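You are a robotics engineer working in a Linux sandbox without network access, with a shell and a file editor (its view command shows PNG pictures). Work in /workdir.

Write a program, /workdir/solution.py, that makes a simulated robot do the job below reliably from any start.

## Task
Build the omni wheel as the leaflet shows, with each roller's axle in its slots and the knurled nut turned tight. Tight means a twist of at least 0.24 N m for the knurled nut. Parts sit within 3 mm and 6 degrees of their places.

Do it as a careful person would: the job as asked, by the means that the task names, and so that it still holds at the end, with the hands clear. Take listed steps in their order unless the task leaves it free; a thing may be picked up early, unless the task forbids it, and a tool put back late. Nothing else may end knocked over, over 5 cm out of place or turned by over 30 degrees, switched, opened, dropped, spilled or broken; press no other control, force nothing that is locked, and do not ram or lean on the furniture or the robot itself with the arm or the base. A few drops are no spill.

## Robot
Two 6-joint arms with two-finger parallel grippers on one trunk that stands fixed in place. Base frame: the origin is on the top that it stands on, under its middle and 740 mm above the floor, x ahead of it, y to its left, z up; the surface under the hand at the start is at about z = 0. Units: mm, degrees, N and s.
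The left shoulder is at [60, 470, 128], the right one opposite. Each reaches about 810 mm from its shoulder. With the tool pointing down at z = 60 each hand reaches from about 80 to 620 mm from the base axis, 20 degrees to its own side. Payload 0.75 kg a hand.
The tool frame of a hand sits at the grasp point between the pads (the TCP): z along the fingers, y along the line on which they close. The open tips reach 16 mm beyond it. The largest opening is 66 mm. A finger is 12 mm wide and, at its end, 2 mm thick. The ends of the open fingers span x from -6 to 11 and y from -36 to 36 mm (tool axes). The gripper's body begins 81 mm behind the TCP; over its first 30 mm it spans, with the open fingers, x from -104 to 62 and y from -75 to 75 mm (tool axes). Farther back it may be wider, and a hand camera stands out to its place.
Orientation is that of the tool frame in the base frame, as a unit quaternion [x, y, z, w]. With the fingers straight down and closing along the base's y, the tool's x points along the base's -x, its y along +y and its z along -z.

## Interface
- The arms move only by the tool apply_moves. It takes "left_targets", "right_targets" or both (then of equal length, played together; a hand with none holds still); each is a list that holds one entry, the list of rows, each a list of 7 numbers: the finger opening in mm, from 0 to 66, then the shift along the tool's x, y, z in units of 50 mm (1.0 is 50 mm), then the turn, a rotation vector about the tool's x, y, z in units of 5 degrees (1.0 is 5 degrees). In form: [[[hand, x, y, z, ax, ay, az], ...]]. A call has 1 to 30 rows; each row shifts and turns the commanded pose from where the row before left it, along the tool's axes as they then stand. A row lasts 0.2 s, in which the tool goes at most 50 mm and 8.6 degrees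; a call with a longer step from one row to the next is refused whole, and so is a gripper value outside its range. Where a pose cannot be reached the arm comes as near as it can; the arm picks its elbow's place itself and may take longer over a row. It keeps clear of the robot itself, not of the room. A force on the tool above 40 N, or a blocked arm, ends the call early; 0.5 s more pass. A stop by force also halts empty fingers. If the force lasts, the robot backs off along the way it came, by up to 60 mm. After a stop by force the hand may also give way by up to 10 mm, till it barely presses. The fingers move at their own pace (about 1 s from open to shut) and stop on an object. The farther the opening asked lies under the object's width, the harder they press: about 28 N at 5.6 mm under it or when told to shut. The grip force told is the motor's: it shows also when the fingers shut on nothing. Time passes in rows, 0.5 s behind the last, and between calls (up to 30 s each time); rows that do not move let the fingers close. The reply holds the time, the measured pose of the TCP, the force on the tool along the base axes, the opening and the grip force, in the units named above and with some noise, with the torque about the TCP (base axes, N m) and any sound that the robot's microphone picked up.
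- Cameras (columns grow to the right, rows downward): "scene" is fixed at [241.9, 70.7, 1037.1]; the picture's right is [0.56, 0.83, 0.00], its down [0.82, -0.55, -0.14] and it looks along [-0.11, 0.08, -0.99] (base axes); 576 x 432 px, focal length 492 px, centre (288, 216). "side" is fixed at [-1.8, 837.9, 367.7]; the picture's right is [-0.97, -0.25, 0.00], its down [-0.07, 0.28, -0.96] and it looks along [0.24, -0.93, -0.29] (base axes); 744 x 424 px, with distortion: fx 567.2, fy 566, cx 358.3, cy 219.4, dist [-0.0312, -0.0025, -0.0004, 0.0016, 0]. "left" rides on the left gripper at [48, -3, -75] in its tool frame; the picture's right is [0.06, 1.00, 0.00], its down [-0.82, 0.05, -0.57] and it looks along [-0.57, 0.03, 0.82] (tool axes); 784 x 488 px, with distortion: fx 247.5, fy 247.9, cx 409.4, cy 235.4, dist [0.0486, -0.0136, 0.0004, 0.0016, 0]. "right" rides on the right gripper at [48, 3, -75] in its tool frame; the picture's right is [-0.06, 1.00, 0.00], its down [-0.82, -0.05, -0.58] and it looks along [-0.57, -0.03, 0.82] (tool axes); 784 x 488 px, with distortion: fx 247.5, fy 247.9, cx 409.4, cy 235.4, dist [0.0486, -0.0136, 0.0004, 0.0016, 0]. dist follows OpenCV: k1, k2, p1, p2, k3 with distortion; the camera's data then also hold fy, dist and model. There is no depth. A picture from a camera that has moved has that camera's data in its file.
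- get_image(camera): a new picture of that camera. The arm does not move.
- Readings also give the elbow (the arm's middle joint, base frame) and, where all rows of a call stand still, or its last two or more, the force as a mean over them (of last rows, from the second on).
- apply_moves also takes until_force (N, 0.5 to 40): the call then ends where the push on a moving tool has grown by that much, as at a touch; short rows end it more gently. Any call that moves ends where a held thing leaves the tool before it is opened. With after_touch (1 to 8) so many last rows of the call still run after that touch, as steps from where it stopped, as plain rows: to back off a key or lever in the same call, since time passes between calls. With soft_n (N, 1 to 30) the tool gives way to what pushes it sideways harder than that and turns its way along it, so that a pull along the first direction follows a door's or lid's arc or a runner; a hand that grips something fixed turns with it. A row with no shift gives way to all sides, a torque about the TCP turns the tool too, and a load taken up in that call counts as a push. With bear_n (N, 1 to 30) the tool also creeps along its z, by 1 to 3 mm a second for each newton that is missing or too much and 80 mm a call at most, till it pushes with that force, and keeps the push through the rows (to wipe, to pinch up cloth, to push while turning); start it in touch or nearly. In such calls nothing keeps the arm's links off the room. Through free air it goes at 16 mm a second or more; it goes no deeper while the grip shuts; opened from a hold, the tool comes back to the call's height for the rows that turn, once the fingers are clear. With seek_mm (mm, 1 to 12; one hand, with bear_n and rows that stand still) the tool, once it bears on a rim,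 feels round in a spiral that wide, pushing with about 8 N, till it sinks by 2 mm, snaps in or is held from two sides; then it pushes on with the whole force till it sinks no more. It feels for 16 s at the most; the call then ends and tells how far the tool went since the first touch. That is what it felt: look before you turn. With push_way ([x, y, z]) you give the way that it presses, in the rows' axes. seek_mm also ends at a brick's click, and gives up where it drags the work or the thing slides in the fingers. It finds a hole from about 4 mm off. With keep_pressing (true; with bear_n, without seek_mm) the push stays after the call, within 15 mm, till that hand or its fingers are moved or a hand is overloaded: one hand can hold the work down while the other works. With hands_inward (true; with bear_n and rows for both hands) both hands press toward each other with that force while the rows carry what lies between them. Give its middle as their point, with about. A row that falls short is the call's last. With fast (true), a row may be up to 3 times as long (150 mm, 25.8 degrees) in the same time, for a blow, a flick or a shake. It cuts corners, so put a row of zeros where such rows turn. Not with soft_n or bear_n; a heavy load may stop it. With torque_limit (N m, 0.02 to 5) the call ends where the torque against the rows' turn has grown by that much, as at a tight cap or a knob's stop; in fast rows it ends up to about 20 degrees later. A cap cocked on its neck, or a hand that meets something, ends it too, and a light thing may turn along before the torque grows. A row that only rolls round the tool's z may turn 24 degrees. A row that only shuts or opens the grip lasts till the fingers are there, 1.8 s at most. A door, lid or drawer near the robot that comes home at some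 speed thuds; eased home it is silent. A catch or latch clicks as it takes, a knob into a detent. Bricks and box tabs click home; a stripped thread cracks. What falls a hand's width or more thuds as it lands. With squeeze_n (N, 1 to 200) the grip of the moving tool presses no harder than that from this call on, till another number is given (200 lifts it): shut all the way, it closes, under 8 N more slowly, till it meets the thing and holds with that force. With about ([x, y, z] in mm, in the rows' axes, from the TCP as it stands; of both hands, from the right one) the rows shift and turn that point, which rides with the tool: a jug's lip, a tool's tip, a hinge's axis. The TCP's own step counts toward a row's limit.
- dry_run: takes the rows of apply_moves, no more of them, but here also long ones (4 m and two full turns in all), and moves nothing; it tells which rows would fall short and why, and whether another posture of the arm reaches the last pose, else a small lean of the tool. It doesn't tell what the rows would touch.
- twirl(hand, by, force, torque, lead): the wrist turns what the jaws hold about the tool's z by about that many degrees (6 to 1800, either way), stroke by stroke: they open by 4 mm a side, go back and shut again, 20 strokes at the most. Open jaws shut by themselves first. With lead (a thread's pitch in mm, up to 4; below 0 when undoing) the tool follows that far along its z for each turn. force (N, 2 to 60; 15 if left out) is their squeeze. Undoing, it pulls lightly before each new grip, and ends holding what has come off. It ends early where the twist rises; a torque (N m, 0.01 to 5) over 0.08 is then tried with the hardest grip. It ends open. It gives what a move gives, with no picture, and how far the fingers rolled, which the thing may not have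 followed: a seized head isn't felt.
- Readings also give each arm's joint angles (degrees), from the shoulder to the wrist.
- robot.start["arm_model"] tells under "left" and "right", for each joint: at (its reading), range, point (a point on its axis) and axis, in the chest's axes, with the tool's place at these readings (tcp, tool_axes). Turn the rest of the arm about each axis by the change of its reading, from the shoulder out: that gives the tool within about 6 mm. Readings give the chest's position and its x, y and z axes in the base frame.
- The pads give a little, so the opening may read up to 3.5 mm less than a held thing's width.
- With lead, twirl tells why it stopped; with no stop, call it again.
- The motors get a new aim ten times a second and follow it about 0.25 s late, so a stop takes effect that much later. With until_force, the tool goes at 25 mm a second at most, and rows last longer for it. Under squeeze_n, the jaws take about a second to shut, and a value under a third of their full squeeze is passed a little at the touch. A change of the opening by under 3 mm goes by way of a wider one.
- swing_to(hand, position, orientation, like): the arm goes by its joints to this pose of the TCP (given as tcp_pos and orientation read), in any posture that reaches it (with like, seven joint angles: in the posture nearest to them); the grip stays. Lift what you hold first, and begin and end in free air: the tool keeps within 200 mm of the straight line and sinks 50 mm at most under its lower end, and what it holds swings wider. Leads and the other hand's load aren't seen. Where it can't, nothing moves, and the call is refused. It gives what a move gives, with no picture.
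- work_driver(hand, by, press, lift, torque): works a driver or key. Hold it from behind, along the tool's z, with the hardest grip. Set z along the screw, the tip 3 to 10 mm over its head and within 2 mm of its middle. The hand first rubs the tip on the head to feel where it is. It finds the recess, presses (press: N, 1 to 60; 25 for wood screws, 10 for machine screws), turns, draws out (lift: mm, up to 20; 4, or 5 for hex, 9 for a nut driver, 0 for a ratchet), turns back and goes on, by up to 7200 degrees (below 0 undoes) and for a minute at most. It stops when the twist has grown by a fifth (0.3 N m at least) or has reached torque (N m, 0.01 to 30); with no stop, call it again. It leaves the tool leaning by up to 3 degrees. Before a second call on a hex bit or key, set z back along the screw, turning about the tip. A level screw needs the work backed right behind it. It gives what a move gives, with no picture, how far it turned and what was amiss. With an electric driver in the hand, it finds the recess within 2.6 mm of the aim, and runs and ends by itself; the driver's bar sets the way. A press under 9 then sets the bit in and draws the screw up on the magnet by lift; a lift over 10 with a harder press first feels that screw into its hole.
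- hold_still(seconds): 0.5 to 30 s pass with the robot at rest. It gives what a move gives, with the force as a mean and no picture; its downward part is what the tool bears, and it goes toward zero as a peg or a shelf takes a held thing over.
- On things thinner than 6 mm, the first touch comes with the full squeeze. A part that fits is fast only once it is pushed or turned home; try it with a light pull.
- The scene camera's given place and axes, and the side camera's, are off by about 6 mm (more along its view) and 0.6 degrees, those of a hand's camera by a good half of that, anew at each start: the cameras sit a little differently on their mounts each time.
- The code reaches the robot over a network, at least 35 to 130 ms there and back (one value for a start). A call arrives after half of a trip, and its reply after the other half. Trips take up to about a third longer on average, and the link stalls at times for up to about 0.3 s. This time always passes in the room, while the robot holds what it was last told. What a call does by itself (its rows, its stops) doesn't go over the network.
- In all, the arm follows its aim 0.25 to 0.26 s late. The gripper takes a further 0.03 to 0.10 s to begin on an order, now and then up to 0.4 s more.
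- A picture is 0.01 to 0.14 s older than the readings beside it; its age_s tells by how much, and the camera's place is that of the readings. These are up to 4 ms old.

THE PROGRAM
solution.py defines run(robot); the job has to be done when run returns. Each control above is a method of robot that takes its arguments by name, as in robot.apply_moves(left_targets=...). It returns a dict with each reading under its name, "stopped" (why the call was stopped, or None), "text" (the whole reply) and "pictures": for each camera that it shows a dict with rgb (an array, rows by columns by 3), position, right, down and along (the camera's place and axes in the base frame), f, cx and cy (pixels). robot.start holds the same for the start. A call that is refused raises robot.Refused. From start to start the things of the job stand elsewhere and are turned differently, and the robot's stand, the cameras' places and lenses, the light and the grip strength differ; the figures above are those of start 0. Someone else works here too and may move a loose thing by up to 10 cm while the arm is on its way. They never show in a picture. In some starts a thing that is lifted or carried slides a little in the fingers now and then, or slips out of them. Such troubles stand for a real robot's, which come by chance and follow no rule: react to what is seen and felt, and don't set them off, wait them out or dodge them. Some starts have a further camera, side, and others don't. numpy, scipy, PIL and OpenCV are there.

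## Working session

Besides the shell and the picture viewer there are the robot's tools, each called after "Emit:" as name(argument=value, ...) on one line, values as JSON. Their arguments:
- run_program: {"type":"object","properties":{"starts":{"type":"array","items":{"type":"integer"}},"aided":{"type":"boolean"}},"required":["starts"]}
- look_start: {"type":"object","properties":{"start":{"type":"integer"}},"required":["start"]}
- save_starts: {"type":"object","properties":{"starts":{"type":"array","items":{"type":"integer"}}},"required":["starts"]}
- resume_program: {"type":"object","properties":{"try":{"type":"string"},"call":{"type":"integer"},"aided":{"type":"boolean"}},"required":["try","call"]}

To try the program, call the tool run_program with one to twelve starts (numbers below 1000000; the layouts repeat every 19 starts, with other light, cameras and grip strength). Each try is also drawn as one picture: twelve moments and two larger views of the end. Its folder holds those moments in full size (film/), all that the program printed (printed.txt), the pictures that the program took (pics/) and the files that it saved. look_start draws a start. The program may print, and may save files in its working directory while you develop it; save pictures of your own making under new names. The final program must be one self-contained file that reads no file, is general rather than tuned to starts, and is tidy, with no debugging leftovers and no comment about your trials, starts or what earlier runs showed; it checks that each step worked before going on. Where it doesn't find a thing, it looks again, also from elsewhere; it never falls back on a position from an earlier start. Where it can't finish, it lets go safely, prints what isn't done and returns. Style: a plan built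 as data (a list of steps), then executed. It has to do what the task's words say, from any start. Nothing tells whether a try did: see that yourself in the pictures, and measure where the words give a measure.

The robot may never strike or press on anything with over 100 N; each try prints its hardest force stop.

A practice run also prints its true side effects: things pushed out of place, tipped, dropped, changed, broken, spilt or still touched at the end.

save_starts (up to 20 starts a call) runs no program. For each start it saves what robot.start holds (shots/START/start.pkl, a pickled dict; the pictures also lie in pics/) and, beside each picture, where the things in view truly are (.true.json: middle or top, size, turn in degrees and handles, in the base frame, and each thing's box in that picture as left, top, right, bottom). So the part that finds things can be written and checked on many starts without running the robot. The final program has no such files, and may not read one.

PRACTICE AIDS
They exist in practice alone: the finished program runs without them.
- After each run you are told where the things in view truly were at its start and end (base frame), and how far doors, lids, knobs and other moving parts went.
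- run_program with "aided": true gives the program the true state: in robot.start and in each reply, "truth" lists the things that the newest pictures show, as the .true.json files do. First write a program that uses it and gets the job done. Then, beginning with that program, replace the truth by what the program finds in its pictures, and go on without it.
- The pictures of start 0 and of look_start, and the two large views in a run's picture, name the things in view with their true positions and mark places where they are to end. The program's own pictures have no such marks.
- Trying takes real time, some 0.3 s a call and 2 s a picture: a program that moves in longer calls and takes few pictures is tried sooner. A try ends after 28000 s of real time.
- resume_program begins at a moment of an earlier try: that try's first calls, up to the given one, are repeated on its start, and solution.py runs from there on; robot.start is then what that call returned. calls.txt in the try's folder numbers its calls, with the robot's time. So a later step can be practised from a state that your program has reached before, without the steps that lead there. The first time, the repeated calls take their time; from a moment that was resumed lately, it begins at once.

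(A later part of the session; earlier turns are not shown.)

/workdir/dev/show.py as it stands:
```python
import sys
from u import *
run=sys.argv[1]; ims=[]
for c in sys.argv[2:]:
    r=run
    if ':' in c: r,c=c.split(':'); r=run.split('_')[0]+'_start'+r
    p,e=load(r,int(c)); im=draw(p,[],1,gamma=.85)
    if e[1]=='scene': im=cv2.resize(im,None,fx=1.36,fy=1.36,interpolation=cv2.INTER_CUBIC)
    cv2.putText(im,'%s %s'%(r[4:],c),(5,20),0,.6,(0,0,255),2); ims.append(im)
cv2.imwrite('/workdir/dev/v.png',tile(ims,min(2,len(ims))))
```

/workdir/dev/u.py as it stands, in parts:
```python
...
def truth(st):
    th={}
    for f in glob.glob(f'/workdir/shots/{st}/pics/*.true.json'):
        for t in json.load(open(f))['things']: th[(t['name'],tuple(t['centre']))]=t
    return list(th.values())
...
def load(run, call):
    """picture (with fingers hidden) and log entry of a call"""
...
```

View /workdir/dev/v.png

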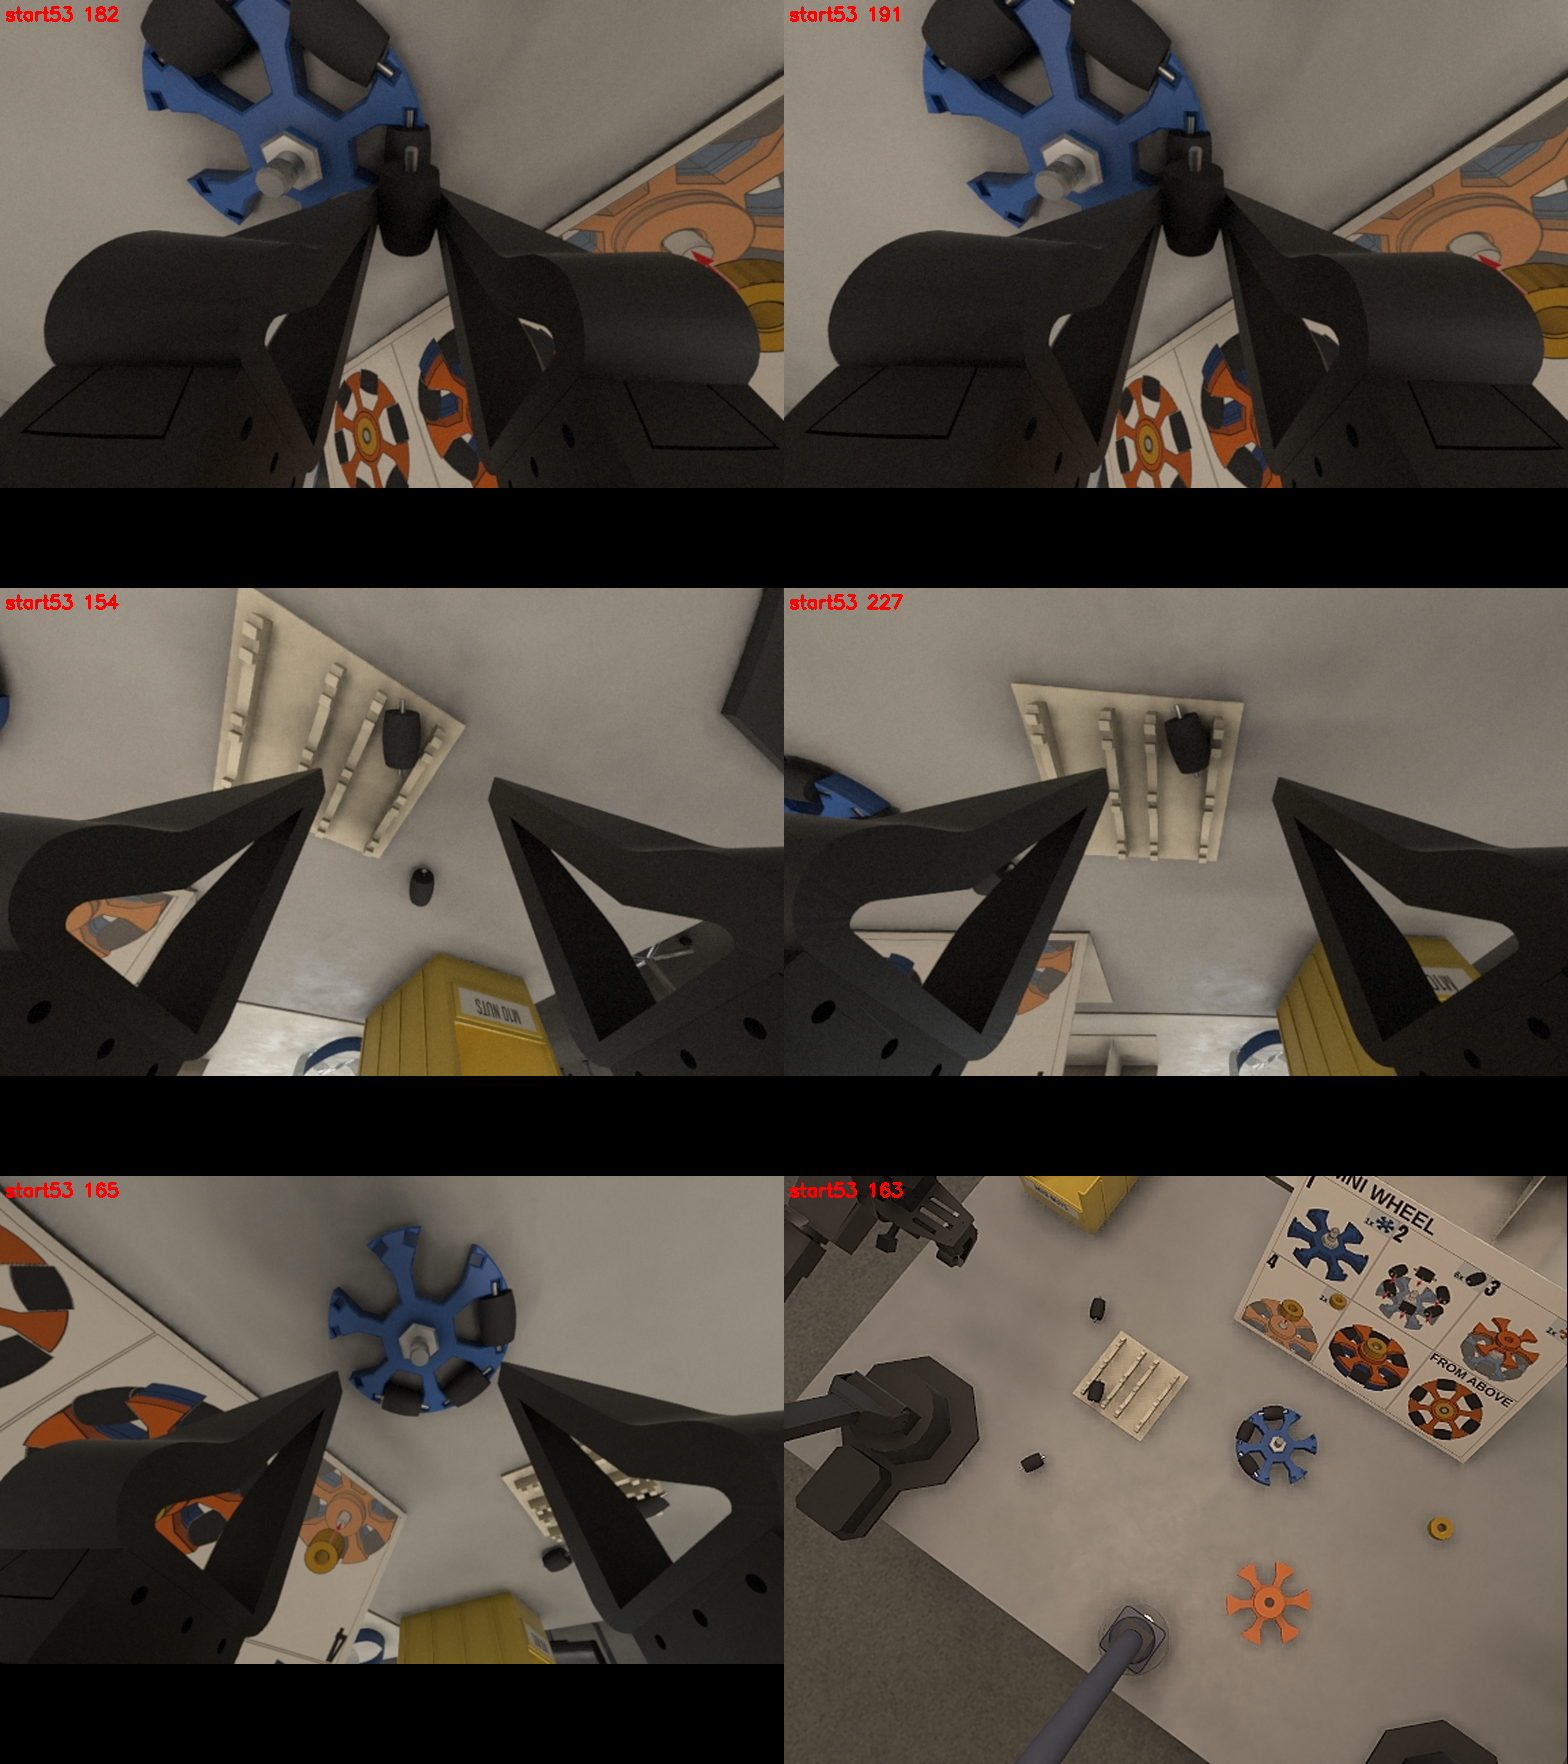

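```bash
cd /workdir && for s in 39 40 43 46 48 51 52 53 55; do echo == $s; grep -n "= \[roller.*hold(" runs/027_start$s/trace.txt | awk '{print}' | grep -v "hold(0\.[0-9]," | cut -c1-160; done; grep -n "do not get down" -B14 runs/027_start48/trace.txt | cut -c1-250 | head -80
```

```text
== 39
156:118   223       = [roller@(89.0 -18.9 11.5 h59.0 t0.0) hold(7.1,(93.7 -14.3 16.9 h-136.0 t30.0),37,23)]
213:169   300       = [roller@(279.8 260.0 17.5 h75.4 t0.8) hold(1.3,(279.0 257.0 29.4 h75.4 t0.8),37,23)]
== 40
446:305   538       = [roller@(434.7 111.1 11.5 h-14.7 t0.0) hold(2.3,(431.7 111.1 19.5 h0.3 t0.0),37,23)]
798:485   905       = [roller@(376.4 -31.4 11.5 h138.2 t0.0) hold(1.4,(379.3 -32.7 19.5 h138.2 t0.0),31,23)]
== 43
== 46
197:141   246       = [roller@(51.1 224.8 17.2 h59.0 t0.1) hold(3.6,(50.3 221.9 29.2 h74.0 t0.1),37,23)]
248:188   326       = [roller@(86.3 -20.7 7.1 h86.0 t0.4) hold(8.2,(91.7 -21.0 15.5 h175.9 t15.0),56,44)]
== 48
235:159   280       = [roller@(388.9 185.9 11.5 h120.7 t0.0) hold(2.4,(388.1 188.8 19.5 h-74.3 t0.0),37,23)]
331:211   401       = [roller@(201.9 148.6 11.5 h32.6 t0.0) hold(13.4,(203.2 151.5 23.5 h-132.4 t0.0),27,23)]
367:227   438       = [roller@(202.8 144.6 11.5 h34.2 t0.0) hold(14.4,(200.1 143.0 23.5 h49.2 t0.0),27,23)]
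402:242   477       = [roller@(206.4 143.1 11.5 h34.7 t0.0) hold(11.6,(208.9 144.8 23.5 h-145.3 t0.0),27,23)]
440:260   525       = [roller@(206.8 141.4 11.5 h33.1 t0.0) hold(11.5,(211.8 147.0 23.5 h-131.9 t0.0),37,23)]
== 51
258:193   323       = [roller@(511.6 219.1 11.5 h-0.4 t0.0) hold(5.3,(505.0 219.1 16.9 h-0.4 t30.0),37,23)]
== 52
157: 87   174       = [roller@(517.4 182.4 11.5 h167.9 t0.0) hold(4.4,(512.5 183.4 18.5 h-12.1 t15.0),37,23)]
242:147   279       = [roller@(116.6 144.8 11.5 h117.8 t0.0) hold(4.1,(116.2 145.5 20.0 h-62.2 t15.0),37,23)]
721:379   747       = [roller@(336.7 -177.7 11.5 h33.6 t0.0) hold(1.0,(339.7 -176.9 19.5 h-146.4 t0.0),31,23)]
== 53
201:154   260       = [roller@(267.5 262.8 15.4 h25.6 t0.2) hold(12.2,(270.2 264.1 27.4 h-154.4 t0.2),27,23)]
== 55
222:144   249       = [roller@(429.7 274.1 11.5 h22.7 t0.0) hold(4.1,(426.7 273.7 19.5 h7.7 t0.0),37,23)]
325-205   378         notice [holder@(254.0 181.9 0.0 h0.2 t0.0) roller@(201.8 148.7 11.5 h32.3 t0.0)]
326-207   386         move left to (203.1 151.6 91.5 h-132.7 t0.0) miss [-0.9  0.2 -0. ] roll -112
327-208   386         notice [holder@(254.0 182.1 0.0 h0.1 t0.0) roller@(204.3 151.6 11.5 h32.3 t0.0)]
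328-209   394         move left to (201.5 150.1 91.5 h47.3 t0.0) miss [ 0.8 -0.3 -0.5] roll 67
329-210   394         notice [holder@(253.8 182.0 0.0 h0.2 t0.0) roller@(201.9 148.6 11.5 h32.6 t0.0)]
330-211   401         move left to (203.2 151.5 91.5 h-132.4 t0.0) miss [-1.5 -1.2 -0.6] roll -113
331-211   401       = [roller@(201.9 148.6 11.5 h32.6 t0.0) hold(13.4,(203.2 151.5 23.5 h-132.4 t0.0),27,23)]
332-213   404         nudge z48.5 miss [-0.7 -0.6 -0.3  0.2  0.2  0.3] F[ 1.7 -1.2  4.1]
333-214   406         nudge z37.5 miss [0.9 0.6 0.5 0.2 0.2 0.5] F[ 1.6 -1.1  4.7]
334-215   408         nudge z29.5 miss [0.9 0.9 0.3 0.2 0.3 0.4] F[1.5 0.1 5.6]
335-216   409         nudge z23.5 miss [ 1.7 -0.2 -3.   0.4  0.4  0. ] F[-0.2 -0.1 12.4]
336-217   410         nudge z23.5 miss [ 1.9 -1.2 -2.6  0.8  0.5  0. ] F[-0.9  1.4 18.6]
337-218   411         nudge z23.5 miss [ 2.3 -2.  -2.2  1.2  0.8  0. ] F[-1.3  0.5 25. ]
338-218   411       descend BLOCKED
339:218   411     !! take the fingers do not get down to the roller
340:218   411   !! add_roller the fingers do not get down to the roller
--
360-224   426   = {0, 1, 2, 5} False None
361-224   426 add_roller
362-224   426   take left roller@(209.2 148.8 11.5 h38.9 t0.0)
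363-224   426     approach left roller@(209.2 148.8 11.5 h38.9 t0.0)
364-225   433         move right to (270.0 -470.0 250.0 h180.0 t0.0) miss [ 3.3  0.  -5.5] roll -0
365-226   438         move left to (207.4 146.4 91.5 h53.9 t0.0) miss [ 2.3 -1.6 -1.2] roll 61
366-227   438         notice [holder@(254.1 178.3 0.0 h0.3 t0.0) roller@(202.8 144.6 11.5 h34.2 t0.0)]
367-227   438       = [roller@(202.8 144.6 11.5 h34.2 t0.0) hold(14.4,(200.1 143.0 23.5 h49.2 t0.0),27,23)]
368-229   443         nudge z48.5 miss [ 0.  -0.7  1.1 -0.3  0.1  0.6] F[ 1.5 -1.3  3.9]
369-230   444         nudge z37.5 miss [-0.8 -0.4 -0.3 -0.2  0.1  0.1] F[ 0.5 -0.4  4.3]
370-231   446         nudge z29.5 miss [-1.5  0.3 -2.1 -0.4 -0.1  0.1] F[0.2 2.2 9.9]
371-232   448         nudge z23.5 miss [-2.7  3.4 -7.6 -1.4 -0.5  0.1] F[-0.7  1.  27.3]
372-233   449         nudge z23.5 miss [-3.   3.8 -7.4 -1.6 -1.1  0.3] F[-0.7  2.1 35.8]
373-233   449       descend BLOCKED
374:233   449     !! take the fingers do not get down to the roller
375:233   449   !! add_roller the fingers do not get down to the roller
--
396-239   466 add_roller
397-239   466   take left roller@(207.9 141.8 11.5 h36.7 t0.0)
398-239   466     approach left roller@(207.9 141.8 11.5 h36.7 t0.0)
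399-240   473         move right to (270.0 -470.0 250.0 h180.0 t0.0) miss [ 4.1  0.1 -5.6] roll 0
400-241   477         move left to (209.7 144.4 91.5 h-143.3 t0.0) miss [-2.8  2.   0. ] roll -101
401-242   477         notice [holder@(255.7 174.5 0.0 h0.5 t0.0) roller@(206.4 143.1 11.5 h34.7 t0.0)]
402-242   477       = [roller@(206.4 143.1 11.5 h34.7 t0.0) hold(11.6,(208.9 144.8 23.5 h-145.3 t0.0),27,23)]
403-244   482         nudge z48.5 miss [-0.5  0.2  0.4  0.2 -0.1  0.6] F[ 1.7 -0.4  4.2]
404-245   484         nudge z37.5 miss [ 0.3 -0.3 -0.1  0.1 -0.   0.1] F[0.9 0.1 4. ]
405-246   485         nudge z29.5 miss [ 0.4 -0.2 -0.2  0.2 -0.   0.1] F[1.  0.3 5.2]
406-247   486         nudge z23.5 miss [ 1.  -2.2 -5.2  0.9  0.1  0.1] F[ 1.5  0.9 17.5]
407-248   488         nudge z23.5 miss [ 1.3 -3.1 -4.6  1.5  0.3 -0.1] F[ 0.2  1.2 28.9]
408-249   489         nudge z23.5 miss [ 1.4 -3.5 -4.5  1.6  0.6 -0.1] F[ 0.7  1.7 29.4]
409-249   489       descend BLOCKED
410:249   489     !! take the fingers do not get down to the roller
411:249   489   !! add_roller the fingers do not get down to the roller
```

```bash
cd /workdir/dev && python3 show.py 027_start48 206 210 227 260 39:169 46:141; python3 - <<'E'
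from u import *
for s in range(19):
    th=truth(s); h=[t for t in th if t['name']=='roller holder'][0]
    on=[(t['centre'][0]-h['centre'][0],t['centre'][1]-h['centre'][1],t['centre'][2],t['yaw'],t['tilt']) for t in th if t['name']=='roller' and max(abs(t['centre'][0]-h['centre'][0]),abs(t['centre'][1]-h['centre'][1]))<92]
    print(s,h['yaw'],sum(t['name']=='roller' for t in th),on)
for c in (206,210,227,242,260):
    p,e=load('027_start48',c); print(c,[(t['centre'],t['yaw'],t['tilt']) for t in e[6] if t['name'] in('roller','roller holder') and t['centre'][1]>100])
E
```

```text
0 -90.0 6 []
1 -90.0 6 [(26.0, 32.0, 19.0, 75.0, 0)]
2 -90.0 6 []
3 -90.0 6 [(-56.0, -84.0, 12.0, -163.0, 0)]
4 -90.0 6 []
5 -90.0 6 []
6 -90.0 6 []
7 -90.0 6 []
8 -86.0 6 [(-47.0, 29.0, 19.0, -121.0, 3)]
9 -90.0 6 []
10 -90.0 6 [(-51.0, -32.0, 17.0, 32.0, 0)]
11 -90.0 6 []
12 -90.0 6 []
13 -90.0 6 []
14 -90.0 6 []
15 -90.0 6 [(-40.0, 33.0, 17.0, 26.0, 0)]
16 -90.0 6 [(2.0, -87.0, 12.0, -1.0, 0)]
17 -90.0 6 []
18 -90.0 6 []Traceback (most recent call last):
  File "/workdir/dev/show.py", line 7, in <module>
    p,e=load(r,int(c)); im=draw(p,[],1,gamma=.85)
        ~~~~^^^^^^^^^^
  File "/workdir/dev/u.py", line 30, in load
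    i, e = next((i, e) for i, e in enumerate(L) if e[0] == call)
           ~~~~^^^^^^^^^^^^^^^^^^^^^^^^^^^^^^^^^^^^^^^^^^^^^^^^^
StopIteration
Traceback (most recent call last):
  File "<stdin>", line 7, in <module>
  File "/workdir/dev/u.py", line 30, in load
    i, e = next((i, e) for i, e in enumerate(L) if e[0] == call)
           ~~~~^^^^^^^^^^^^^^^^^^^^^^^^^^^^^^^^^^^^^^^^^^^^^^^^^
StopIteration
```

View /workdir/dev/v.png

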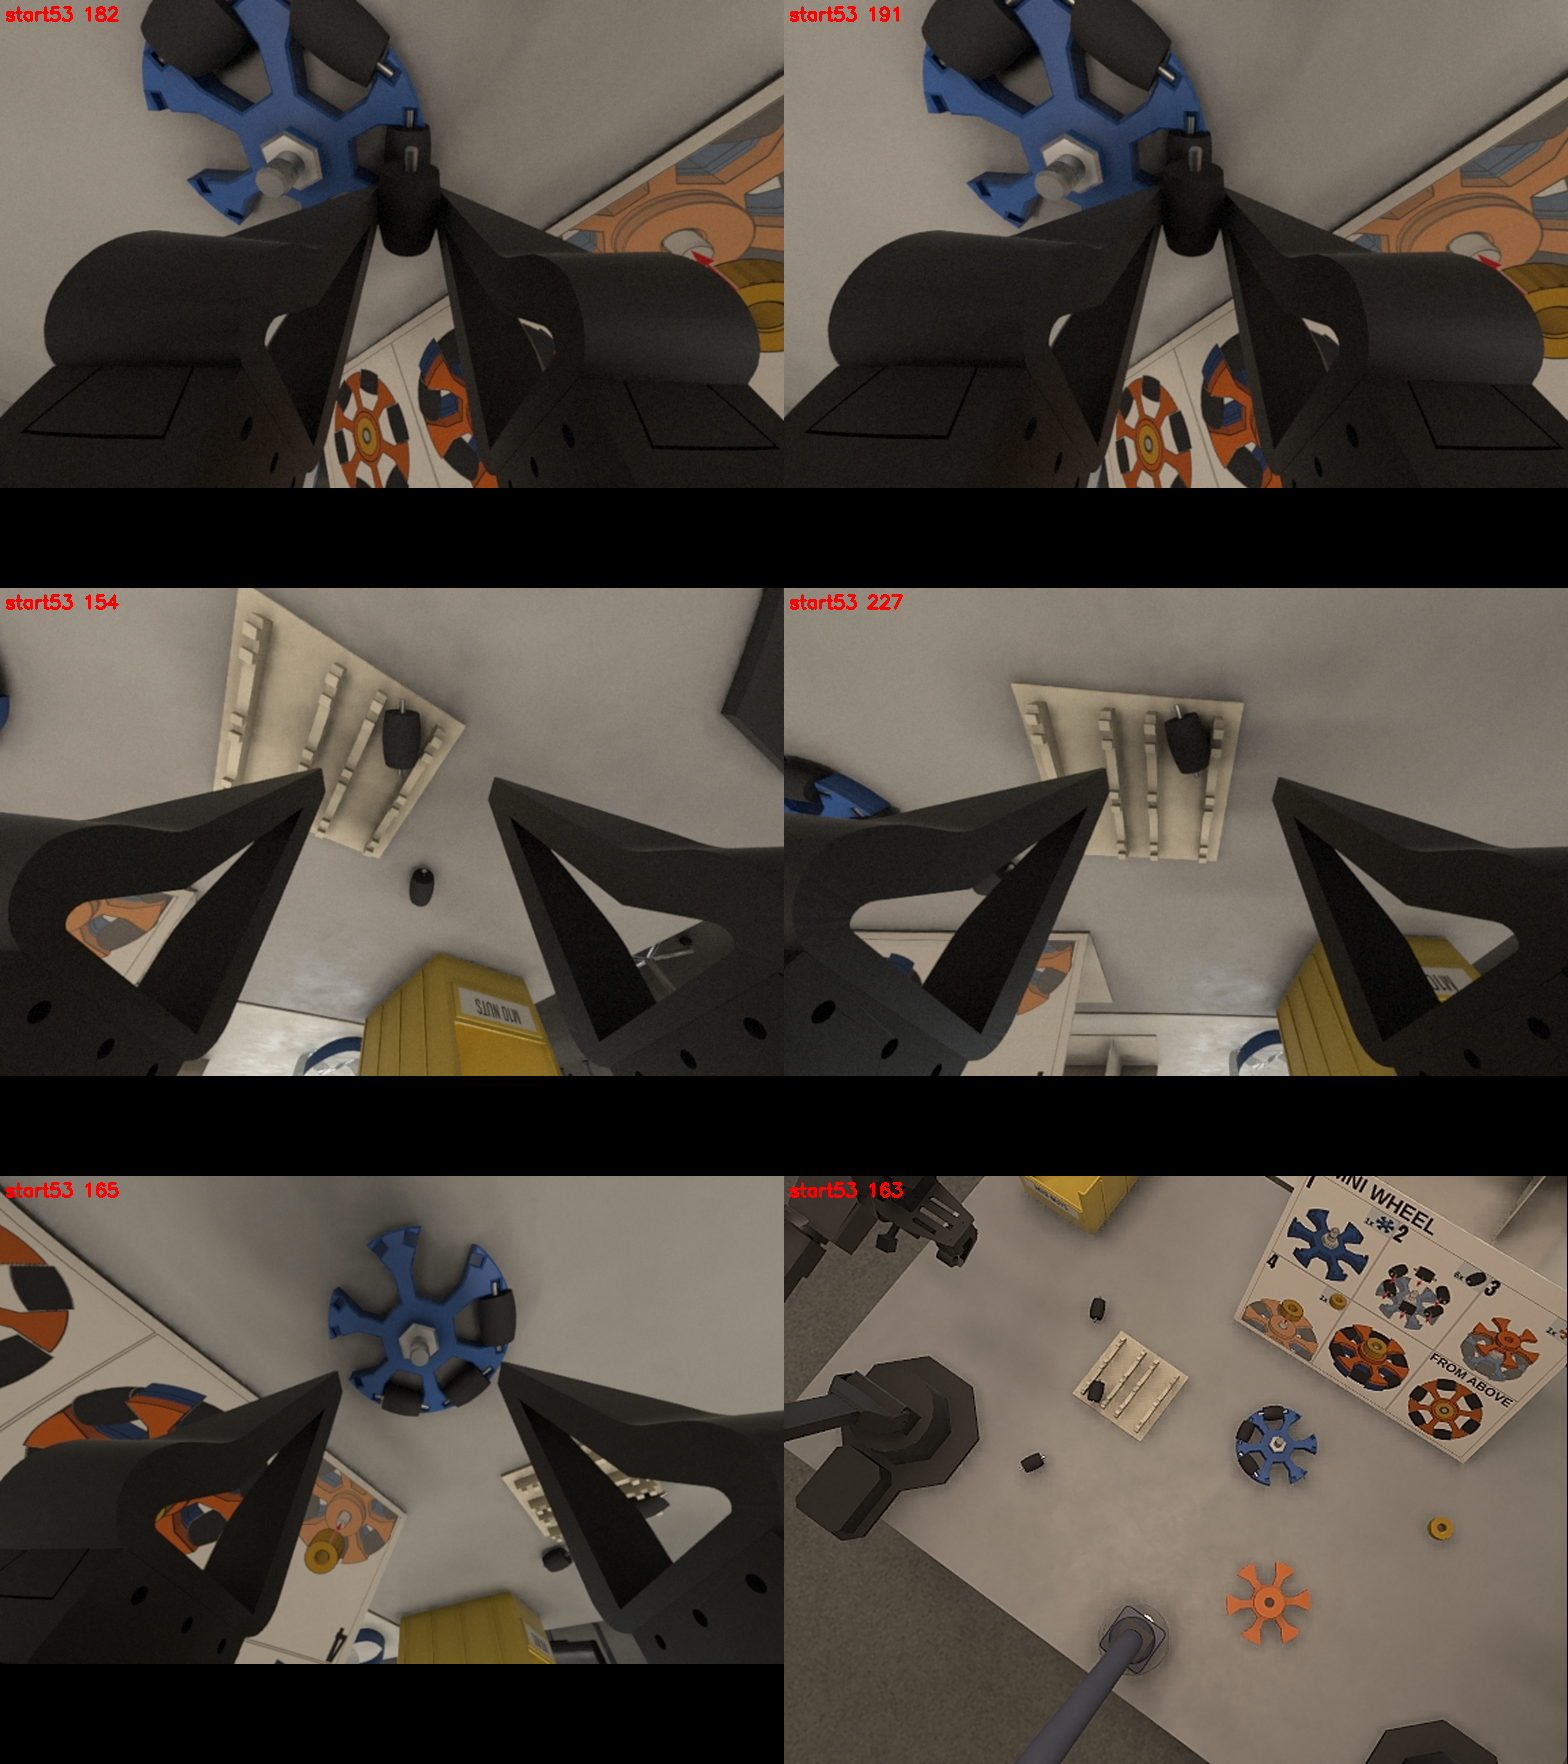

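```bash
cd /workdir && grep -n "!! move there is no clear" -B16 -A8 runs/027_start52/trace.txt | cut -c1-260; echo; grep -n "!! add_roller the lower hub is not" -B14 -A12 runs/027_start55/trace.txt | cut -c1-260; echo; grep -n "!! take the fingers do not get" -B14 runs/027_start40/trace.txt | cut -c1-260; echo;  grep -n "has slid" -B14 -A3 runs/027_start51/trace.txt | cut -c1-260; echo; grep -n "!! tighten" -B5 runs/027_start48/trace.txt | cut -c1-200
```

```text
449-292   529       overlook leaflet (506.0 -80.0 0.0 h3.0 t0.0) bin [476. 324.]
450-292   529 inspect
451-293   535     move right to (317.4 -122.2 105.0 h-126.5 t0.0) miss [ 1.2  0.2 -1.7] roll 0
452-294   535     fit blue fit((308.4 -134.3 -0.4 h3.3 t0.6),234,0.60)
453-294   535     seat False [ 1.  -1.7 -2.1  0.   2.2 -1.3] 43 0.86
454-294   535     seat False [0. 0. 0. 0. 0. 0.] 0 0.00
455-294   535     seat False [0. 0. 0. 0. 0. 0.] 0 0.00
456-294   535     seat True [-0.3 -0.1 -2.  -0.   2.6 -0.5] 59 0.81
457-294   535     seat True [-0.6 -0.5 -0.8  0.   0.3  0.1] 28 0.68
458-294   535     seat True [-0.6  0.  -0.7  0.  -0.2  0.1] 52 0.79
459-294   535       fit blue fit((308.4 -134.3 -0.4 h3.3 t0.6),234,0.60)
460-294   535     notice [lower hub@(308.4 -134.3 0.0 h3.3 t0.0)]
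461-294   535   = {3, 4, 5} False None
462-294   535 add_roller
463-294   535   take right roller@(-130.1 170.5 11.5 h77.1 t0.0)
464-294   535     approach right roller@(-130.1 170.5 11.5 h77.1 t0.0)
465:294   535         !! move there is no clear way for the right hand
466-294   535       !! approach there is no clear way for the right hand
467-294   535     !! take there is no clear way for the right hand
468-294   535   !! add_roller there is no clear way for the right hand
469-294   535 free_hands
470-294   535 survey
471-294   535   search lower hub
472-295   540         move right to (270.0 -470.0 250.0 h180.0 t0.0) miss [ 2.8 -0.4 -7.8] roll -0
473-296   540           fit blue fit((308.5 -134.2 0.0 h5.1 t0.0),97,0.87)

238-161   274       nudge z39.2 miss [-0.4 -1.1 -0.3  1.   0.8 -0.2] F[-6.3 14.6  0.5]
239-162   275       nudge z35.2 miss [-0.9 -0.2 -0.4  1.   0.8 -0.2] F[-6.4 13.8 -0.4]
240-163   276       nudge z35.2 miss [-0.9 -0.  -0.5  0.9  0.7 -0.2] F[-5.  11.8 -0.3]
241-164   277       nudge z35.2 miss [-0.6  1.2 -0.6  0.7  0.6 -0.3] F[-3.2  6.   1. ]
242-165   278       nudge z31.2 miss [-1.   2.4 -2.3  0.4  0.4 -0.3] F[ 1.6 -4.1  1.9]
243-166   279       nudge z27.7 miss [0.5 2.1 0.9 0.3 0.4 0. ] F[ 3.5 -7.8  8.2]
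244-167   280       nudge z27.7 miss [-0.3  1.8  3.2  0.1  0.3  0.1] F[  6.8 -16.5   8.7]
245-168   281       nudge z23.7 miss [-0.3  1.8 -0.6  0.   0.2  0.1] F[  6.1 -16.2  10.2]
246-169   282       nudge z20.5 miss [-0.   0.9 -3.6 -0.2  0.1  0. ] F[  8.  -15.4  11. ]
247-170   283       nudge z20.5 miss [ 0.   0.8 -3.4 -0.6 -0.1 -0.1] F[  7.5 -16.8  12.2]
248-171   284       nudge z20.5 miss [-0.1  0.8 -3.  -0.7 -0.2 -0.2] F[  5.5 -10.2  13.9]
249-171   284     descend BLOCKED
250-174   288     see_load (1.6 0.1 8.0 h-4.7 t5.6) pitch -5.5
251-174   288     fit blue fit((248.4 -15.8 1.6 h38.0 t0.6),33,0.12)
252:174   288   !! add_roller the lower hub is not where it was
253-174   288 free_hands
254-177   291     see_load (1.6 0.1 7.9 h-4.6 t6.7) pitch -6.7
255-177   291   lay_aside left [left right]
256-177   291     put_down left (360.0 40.0 11.5 h58.9 t0.0)
257-178   294         move left to (359.4 39.6 87.5 h54.2 t6.7) miss [-0.  -0.9 -0.8] roll 71
258-179   294         see_load (1.5 0.1 8.1 h-4.3 t5.9) pitch -5.8
259-181   298           nudge z28.7 miss [-0.4 -0.8  0.2 -0.1 -0.   0.3] F[ 1.4 -1.8  3.5]
260-182   299           nudge z23.7 miss [-0.3 -0.7  0.4  0.1  0.1  0.2] F[-0.8  0.7  3.7]
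261-183   300           nudge z19.7 miss [-0.9  0.3 -0.5 -0.   0.   0.3] F[ 1.8 -2.3  3.7]
262-183   300         descend 
263-184   301         set_grip 33.8 -> 33.7
264-186   304 survey

162-132   213     fit blue fit((349.4 -61.1 -0.2 h47.4 t0.1),406,0.93)
163-132   213     seat True [ 1.2  0.3 -0.8 -0.   1.2  0.3] 52 0.84
164-132   213 add_roller
165-132   213   take left roller@(442.6 109.8 7.7 h169.3 t0.7)
166-132   213     approach left roller@(442.6 109.8 7.7 h169.3 t0.7)
167-133   218         move right to (270.0 -470.0 250.0 h180.0 t0.0) miss [ 5.4 -2.3 -5.2] roll -0
168-135   225         move left to (440.5 110.0 83.7 h-10.7 t0.7) miss [-2.6 -0.2  2.4] roll 147
169-136   225         notice [holder@(308.6 232.2 0.0 h178.5 t0.0) roller@(434.8 111.2 11.5 h-14.9 t0.0)]
170-136   225       = [roller@(434.8 111.2 11.5 h165.1 t0.0) hold(0.4,(431.9 112.0 19.5 h-14.9 t0.0),37,23)]
171-138   228         nudge z44.5 miss [ 0.9  0.8 -5.8 -0.2  0.6  0.3] F[ 8.6 -7.9  0.7]
172-139   229         nudge z44.5 miss [-0.3  0.3 -0.9 -0.2  0.7  0.3] F[ 8.8 -7.1  0.5]
173-140   231         nudge z33.5 miss [ 1.2  2.  -8.8 -0.7  1.5  0.4] F[ 4.3 -3.   2. ]
174-141   234         nudge z25.5 miss [-0.6  2.7 -3.8 -0.8  0.9  0.4] F[ 1.5 -1.2  2.9]
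175-141   234       descend BLOCKED
176:141   234     !! take the fingers do not get down to the roller

297-231   385       nudge z36.2 miss [ 0.3  0.8 -0.1 -0.5 -0.1 -0.2] F[-4.  10.3  0.4]
298-232   386       nudge z36.2 miss [ 0.1  0.8 -0.1 -0.5 -0.1 -0.3] F[-4.6 10.4  1.3]
299-233   387       nudge z36.2 miss [-0.7  0.5  1.  -0.5 -0.1 -0.3] F[-5.4 11.2  0.3]
300-234   388       nudge z32.2 miss [-2.1  0.1 -2.1 -0.4 -0.4 -0.3] F[-0.8  4.8  1.9]
301-235   389       nudge z28.7 miss [-4.1 -1.  -4.8 -0.2 -0.9 -0.3] F[ 2.1 -3.2  8.7]
302-236   390       nudge z28.7 miss [-3.3 -0.7 -3.6  0.  -1.7 -0.2] F[ 4.1 -8.2 15.5]
303-237   392       nudge z28.7 miss [-2.8 -0.7 -3.1  0.2 -1.6 -0.1] F[ 0.4  0.8 11.3]
304-238   393       nudge z24.7 miss [-1.3 -0.6 -4.1  0.2 -0.9  0.1] F[-0.1  3.9 12. ]
305-239   394       nudge z21.5 miss [-0.7 -0.8 -5.9  0.3 -0.7  0. ] F[ 1.8 -3.3 25. ]
306-239   394     descend BLOCKED
307-242   398     see_load (1.6 0.0 9.0 h180.0 t14.2) pitch -14.2
308-242   398     fit blue fit((305.8 23.3 -0.0 h41.9 t0.4),238,0.83)
309-244   400     see_load (1.6 0.0 9.0 h179.8 t14.3) pitch -14.3
310-244   400     fit blue fit((306.2 23.1 0.2 h41.8 t0.2),214,0.85)
311:244   400   !! add_roller the roller has slid in the fingers
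312-244   400 free_hands
313-247   405     see_load (1.6 0.0 9.0 h180.0 t14.4) pitch -14.4
314-247   405   lay_aside left [left right]

896-577  1082     set_grip 44.0 -> 44.0
897-578  1085     sweep left tip [159.2   6.1  48.8] q [ 76.9   9.8 130.    1.6 -14.   -1.8] F[ 0.4  0.4 -8.1]
898-579  1088     sweep left tip [145.   63.5 110.5] q [ 77.2  -9.3 138.6   0.4  -4.   -1. ] F[ 1.9 -8.9 -3. ]
899-580  1092     sweep left tip [130.8 142.7 135.4] q [ 79.4  -1.9 106.8  -1.   74.7   0.6] F[-1.2  8.6 -2.9]
900-581  1092     fit orange fit((190.3 -35.8 14.2 h39.2 t0.4),281,0.91)
901:581  1092   !! tighten the wheel is not where it was
```

```bash
cd /workdir && grep -n "does not go into" -B32 runs/027_start40/trace.txt | cut -c1-200; sed -n 190,222p runs/027_start46/trace.txt | cut -c1-260; cd dev; python3 - <<'E'
import pickle
for d in ['027_start46','027_start40']:
  L=pickle.load(open(f'../runs/{d}/log.pkl','rb'))
  last={}
  for e in L:
    for t in e[6] or []:
        if t['name'] in('roller holder','lower hub'):
            v=(t['centre'],t['yaw'])
            if last.get(t['name'])!=v: print(d,e[0],e[2][-2:],t['name'],v)
            last[t['name']]=v
E
```

```text
321-243   420       see_load (1.5 0.0 6.7 h0.5 t2.0) pitch 2.0
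322-244   426     move right to (312.8 -98.9 73.6 h-41.9 t2.0) miss [ 1.4 -0.7 -0.8] roll -82
323-245   426     see_load (1.7 0.0 6.3 h0.4 t1.2) pitch 1.2
324-245   426     fit blue fit((348.6 -61.3 0.4 h47.6 t0.4),262,0.75)
325-247   428     see_load (1.7 -0.0 6.2 h0.5 t0.2) pitch -0.2
326-247   428     fit blue fit((348.5 -61.6 0.7 h47.6 t0.2),271,0.80)
327-248   430       nudge z42.2 miss [-0.4  0.6  0.7  0.1  0.5 -0. ] F[1.  1.7 3.9]
328-249   431       nudge z37.2 miss [ 0.  -1.9 -3.7  0.8  0.4 -0.1] F[1.9 2.  7.9]
329-250   432       nudge z33.2 miss [-0.  -5.5 -6.9  1.9  0.2 -0.1] F[ 6.1  8.8 16.2]
330-251   433       nudge z33.2 miss [-0.4 -5.5 -6.4  2.1 -0.1 -0.2] F[ 6.8  9.1 21.4]
331-252   435       nudge z33.2 miss [-0.4 -4.8 -6.   1.9 -0.3 -0.2] F[ 7.5  6.9 25.6]
332-252   435     descend BLOCKED
333-255   439     see_load (1.5 0.0 6.5 h0.5 t0.3) pitch 0.3
334-255   439     fit blue fit((347.0 -62.8 0.7 h47.5 t0.1),274,0.77)
335-257   441     see_load (1.6 -0.0 6.5 h0.2 t0.9) pitch 0.9
336-257   441     fit blue fit((346.9 -63.0 1.0 h47.3 t0.2),265,0.80)
337-258   443       nudge z42.4 miss [-0.1 -0.3 -0.2  0.2 -0.3 -0.3] F[0.5 1.1 3.4]
338-259   444       nudge z37.4 miss [-0.2 -1.8 -3.2  0.9 -0.4 -0.3] F[1.9 3.5 9. ]
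339-260   445       nudge z33.4 miss [-0.6 -5.3 -6.6  2.2 -0.6 -0.3] F[ 8.5  9.7 16.6]
340-261   447       nudge z33.4 miss [-1.  -4.8 -5.9  2.  -0.9 -0.3] F[ 6.2  8.2 19.8]
341-262   448       nudge z33.4 miss [-1.  -2.7 -5.8  1.4 -0.8 -0.3] F[ 7.   5.2 23.2]
342-262   448     descend BLOCKED
343-265   452     see_load (1.5 -0.0 6.6 h0.4 t1.0) pitch 1.0
344-265   452     fit blue fit((344.0 -65.9 0.6 h47.2 t0.2),266,0.75)
345-267   454     see_load (1.5 -0.0 6.5 h0.3 t0.5) pitch 0.5
346-267   454     fit blue fit((344.1 -66.3 0.6 h47.2 t0.4),282,0.81)
347-268   456       nudge z42.5 miss [-1.6 -0.4  0.1  0.3  0.5 -0.2] F[0.4 1.8 4.6]
348-269   457       nudge z37.5 miss [-1.3 -1.6 -3.5  0.9  0.5 -0.3] F[2.  2.9 8.4]
349-270   458       nudge z33.5 miss [-1.1 -5.6 -6.4  2.4  0.3 -0.4] F[ 7.4 10.8 15.9]
350-271   460       nudge z33.5 miss [-0.6 -4.2 -6.1  2.   0.2 -0.2] F[ 4.7  5.9 19.6]
351-272   461       nudge z33.5 miss [-0.1 -1.7 -5.7  1.2 -0.2 -0.3] F[-0.7 -1.7 21. ]
352-272   461     descend BLOCKED
353:274   465   !! add_roller the roller's axle does not go into its slots
137   233 add_roller
137   233   take left roller@(52.1 228.7 11.5 h58.6 t0.0)
137   233     approach left roller@(52.1 228.7 11.5 h58.6 t0.0)
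138   240         move left to (53.7 231.2 91.5 h-121.4 t0.0) miss [ 0.5  1.6 -5.5] roll -150
139   240         notice [holder@(98.2 197.5 0.0 h3.7 t0.0) roller@(51.7 226.8 17.9 h58.9 t2.7)]
140   246         move left to (53.0 226.7 93.9 h73.9 t2.7) miss [ 1.7 -1.6 -0.5] roll 14
141   246         notice [holder@(98.2 196.4 0.0 h3.7 t0.0) roller@(51.1 224.8 17.2 h59.0 t0.1)]
141   246       = [roller@(51.1 224.8 17.2 h59.0 t0.1) hold(3.6,(50.3 221.9 29.2 h74.0 t0.1),37,23)]
143   250         nudge z54.2 miss [ 0.6 -0.7 -0.7 -0.  -0.3  0.1] F[ 1.  -0.3  3.1]
144   252         nudge z43.2 miss [-1.4  0.   0.5 -0.  -0.4  0. ] F[-0.8 -1.4  4.1]
145   253         nudge z35.2 miss [-0.  -0.3  0.5 -0.  -0.3  0. ] F[-0.2 -1.4  4.3]
146   254         nudge z29.2 miss [ 0.6 -0.5 -0.1 -0.  -0.4  0. ] F[-0.3 -1.6  5.4]
146   254       descend 
147   255       set_grip 15.5 -> 24.0
150   260       see_load (2.7 0.1 9.9 h14.2 t0.6) pitch -0.4
150   260   lay_aside left [right]
150   260     put_down left (140.0 40.0 11.5 h89.6 t0.0)
151   263         move left to (140.5 37.4 89.5 h103.8 t0.6) miss [1.9 1.9 1. ] roll -3
152   263         see_load (2.7 0.1 9.9 h14.0 t0.6) pitch -0.4
154   267           nudge z30.4 miss [ 1.9 -1.7 -0.3 -0.1  0.3 -0.3] F[-0.3 -1.4  2.3]
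155   268           nudge z25.4 miss [ 0.8 -0.4 -0.1 -0.1  0.3 -0.3] F[ 0.1 -0.1  2.1]
156   269           nudge z21.4 miss [ 0.3 -0.7  0.2 -0.1  0.3  0.1] F[-0.5 -0.2  3.4]
156   269         descend 
157   271         set_grip 35.5 -> 35.5
159   274   take right roller@(140.0 40.0 11.5 h89.6 t0.0)
159   274     approach right roller@(140.0 40.0 11.5 h89.6 t0.0)
160   280         move left to (270.0 470.0 250.0 h180.0 t0.0) miss [ 7.3  2.5 -4.2] roll 0
161   285         move right to (140.0 43.0 87.5 h-90.4 t0.0) miss [2.5 0.6 2.5] roll -8
162   285         notice [roller@(141.4 42.4 7.5 h90.4 t4.6) roller@(86.8 -20.0 11.5 h85.0 t0.0)]
162   285       = [roller@(141.4 42.4 7.5 h90.4 t4.6) hold(0.0,(141.4 46.1 15.2 h-89.6 t4.6),37,23)]
164   289         nudge z40.2 miss [ 0.2 -0.  -0.4 -0.2  0.7 -0.2] F[ -1.  -12.    0.3]
165   291         nudge z29.2 miss [-2.5 -0.2 -5.3 -0.1  0.1 -0.2] F[0.2 3.6 4.2]
166   293         nudge z21.2 miss [-0.6  0.6  0.1 -0.   0.2 -0.3] F[0.4 4.8 3.8]
027_start46 7 ['search', 'overlook'] lower hub ([243.0, -57.0, 23.0], 2.0)
027_start46 7 ['search', 'overlook'] roller holder ([91.0, 197.0, 10.0], -86.0)
027_start46 78 ['add_roller'] lower hub ([243.0, -58.0, 23.0], 2.0)
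027_start46 107 ['add_roller'] lower hub ([243.0, -57.0, 23.0], 1.0)
027_start46 150 ['add_roller', 'take'] roller holder ([71.0, 199.0, 10.0], -86.0)
027_start40 7 ['search', 'overlook'] lower hub ([347.0, -62.0, 23.0], 108.0)
027_start40 7 ['search', 'overlook'] roller holder ([305.0, 230.0, 10.0], -90.0)
027_start40 72 ['add_roller'] lower hub ([347.0, -63.0, 23.0], 108.0)
027_start40 132 ['add_roller'] lower hub ([347.0, -63.0, 23.0], 107.0)
027_start40 202 ['add_roller'] lower hub ([347.0, -63.0, 23.0], 108.0)
027_start40 255 ['add_roller'] lower hub ([345.0, -65.0, 23.0], 107.0)
027_start40 265 ['add_roller'] lower hub ([342.0, -68.0, 23.0], 107.0)
027_start40 277 ['free_hands'] lower hub ([339.0, -72.0, 23.0], 108.0)
027_start40 352 ['add_roller'] lower hub ([340.0, -72.0, 23.0], 108.0)
027_start40 494 ['add_roller', 'take'] lower hub ([341.0, -71.0, 23.0], 109.0)
```

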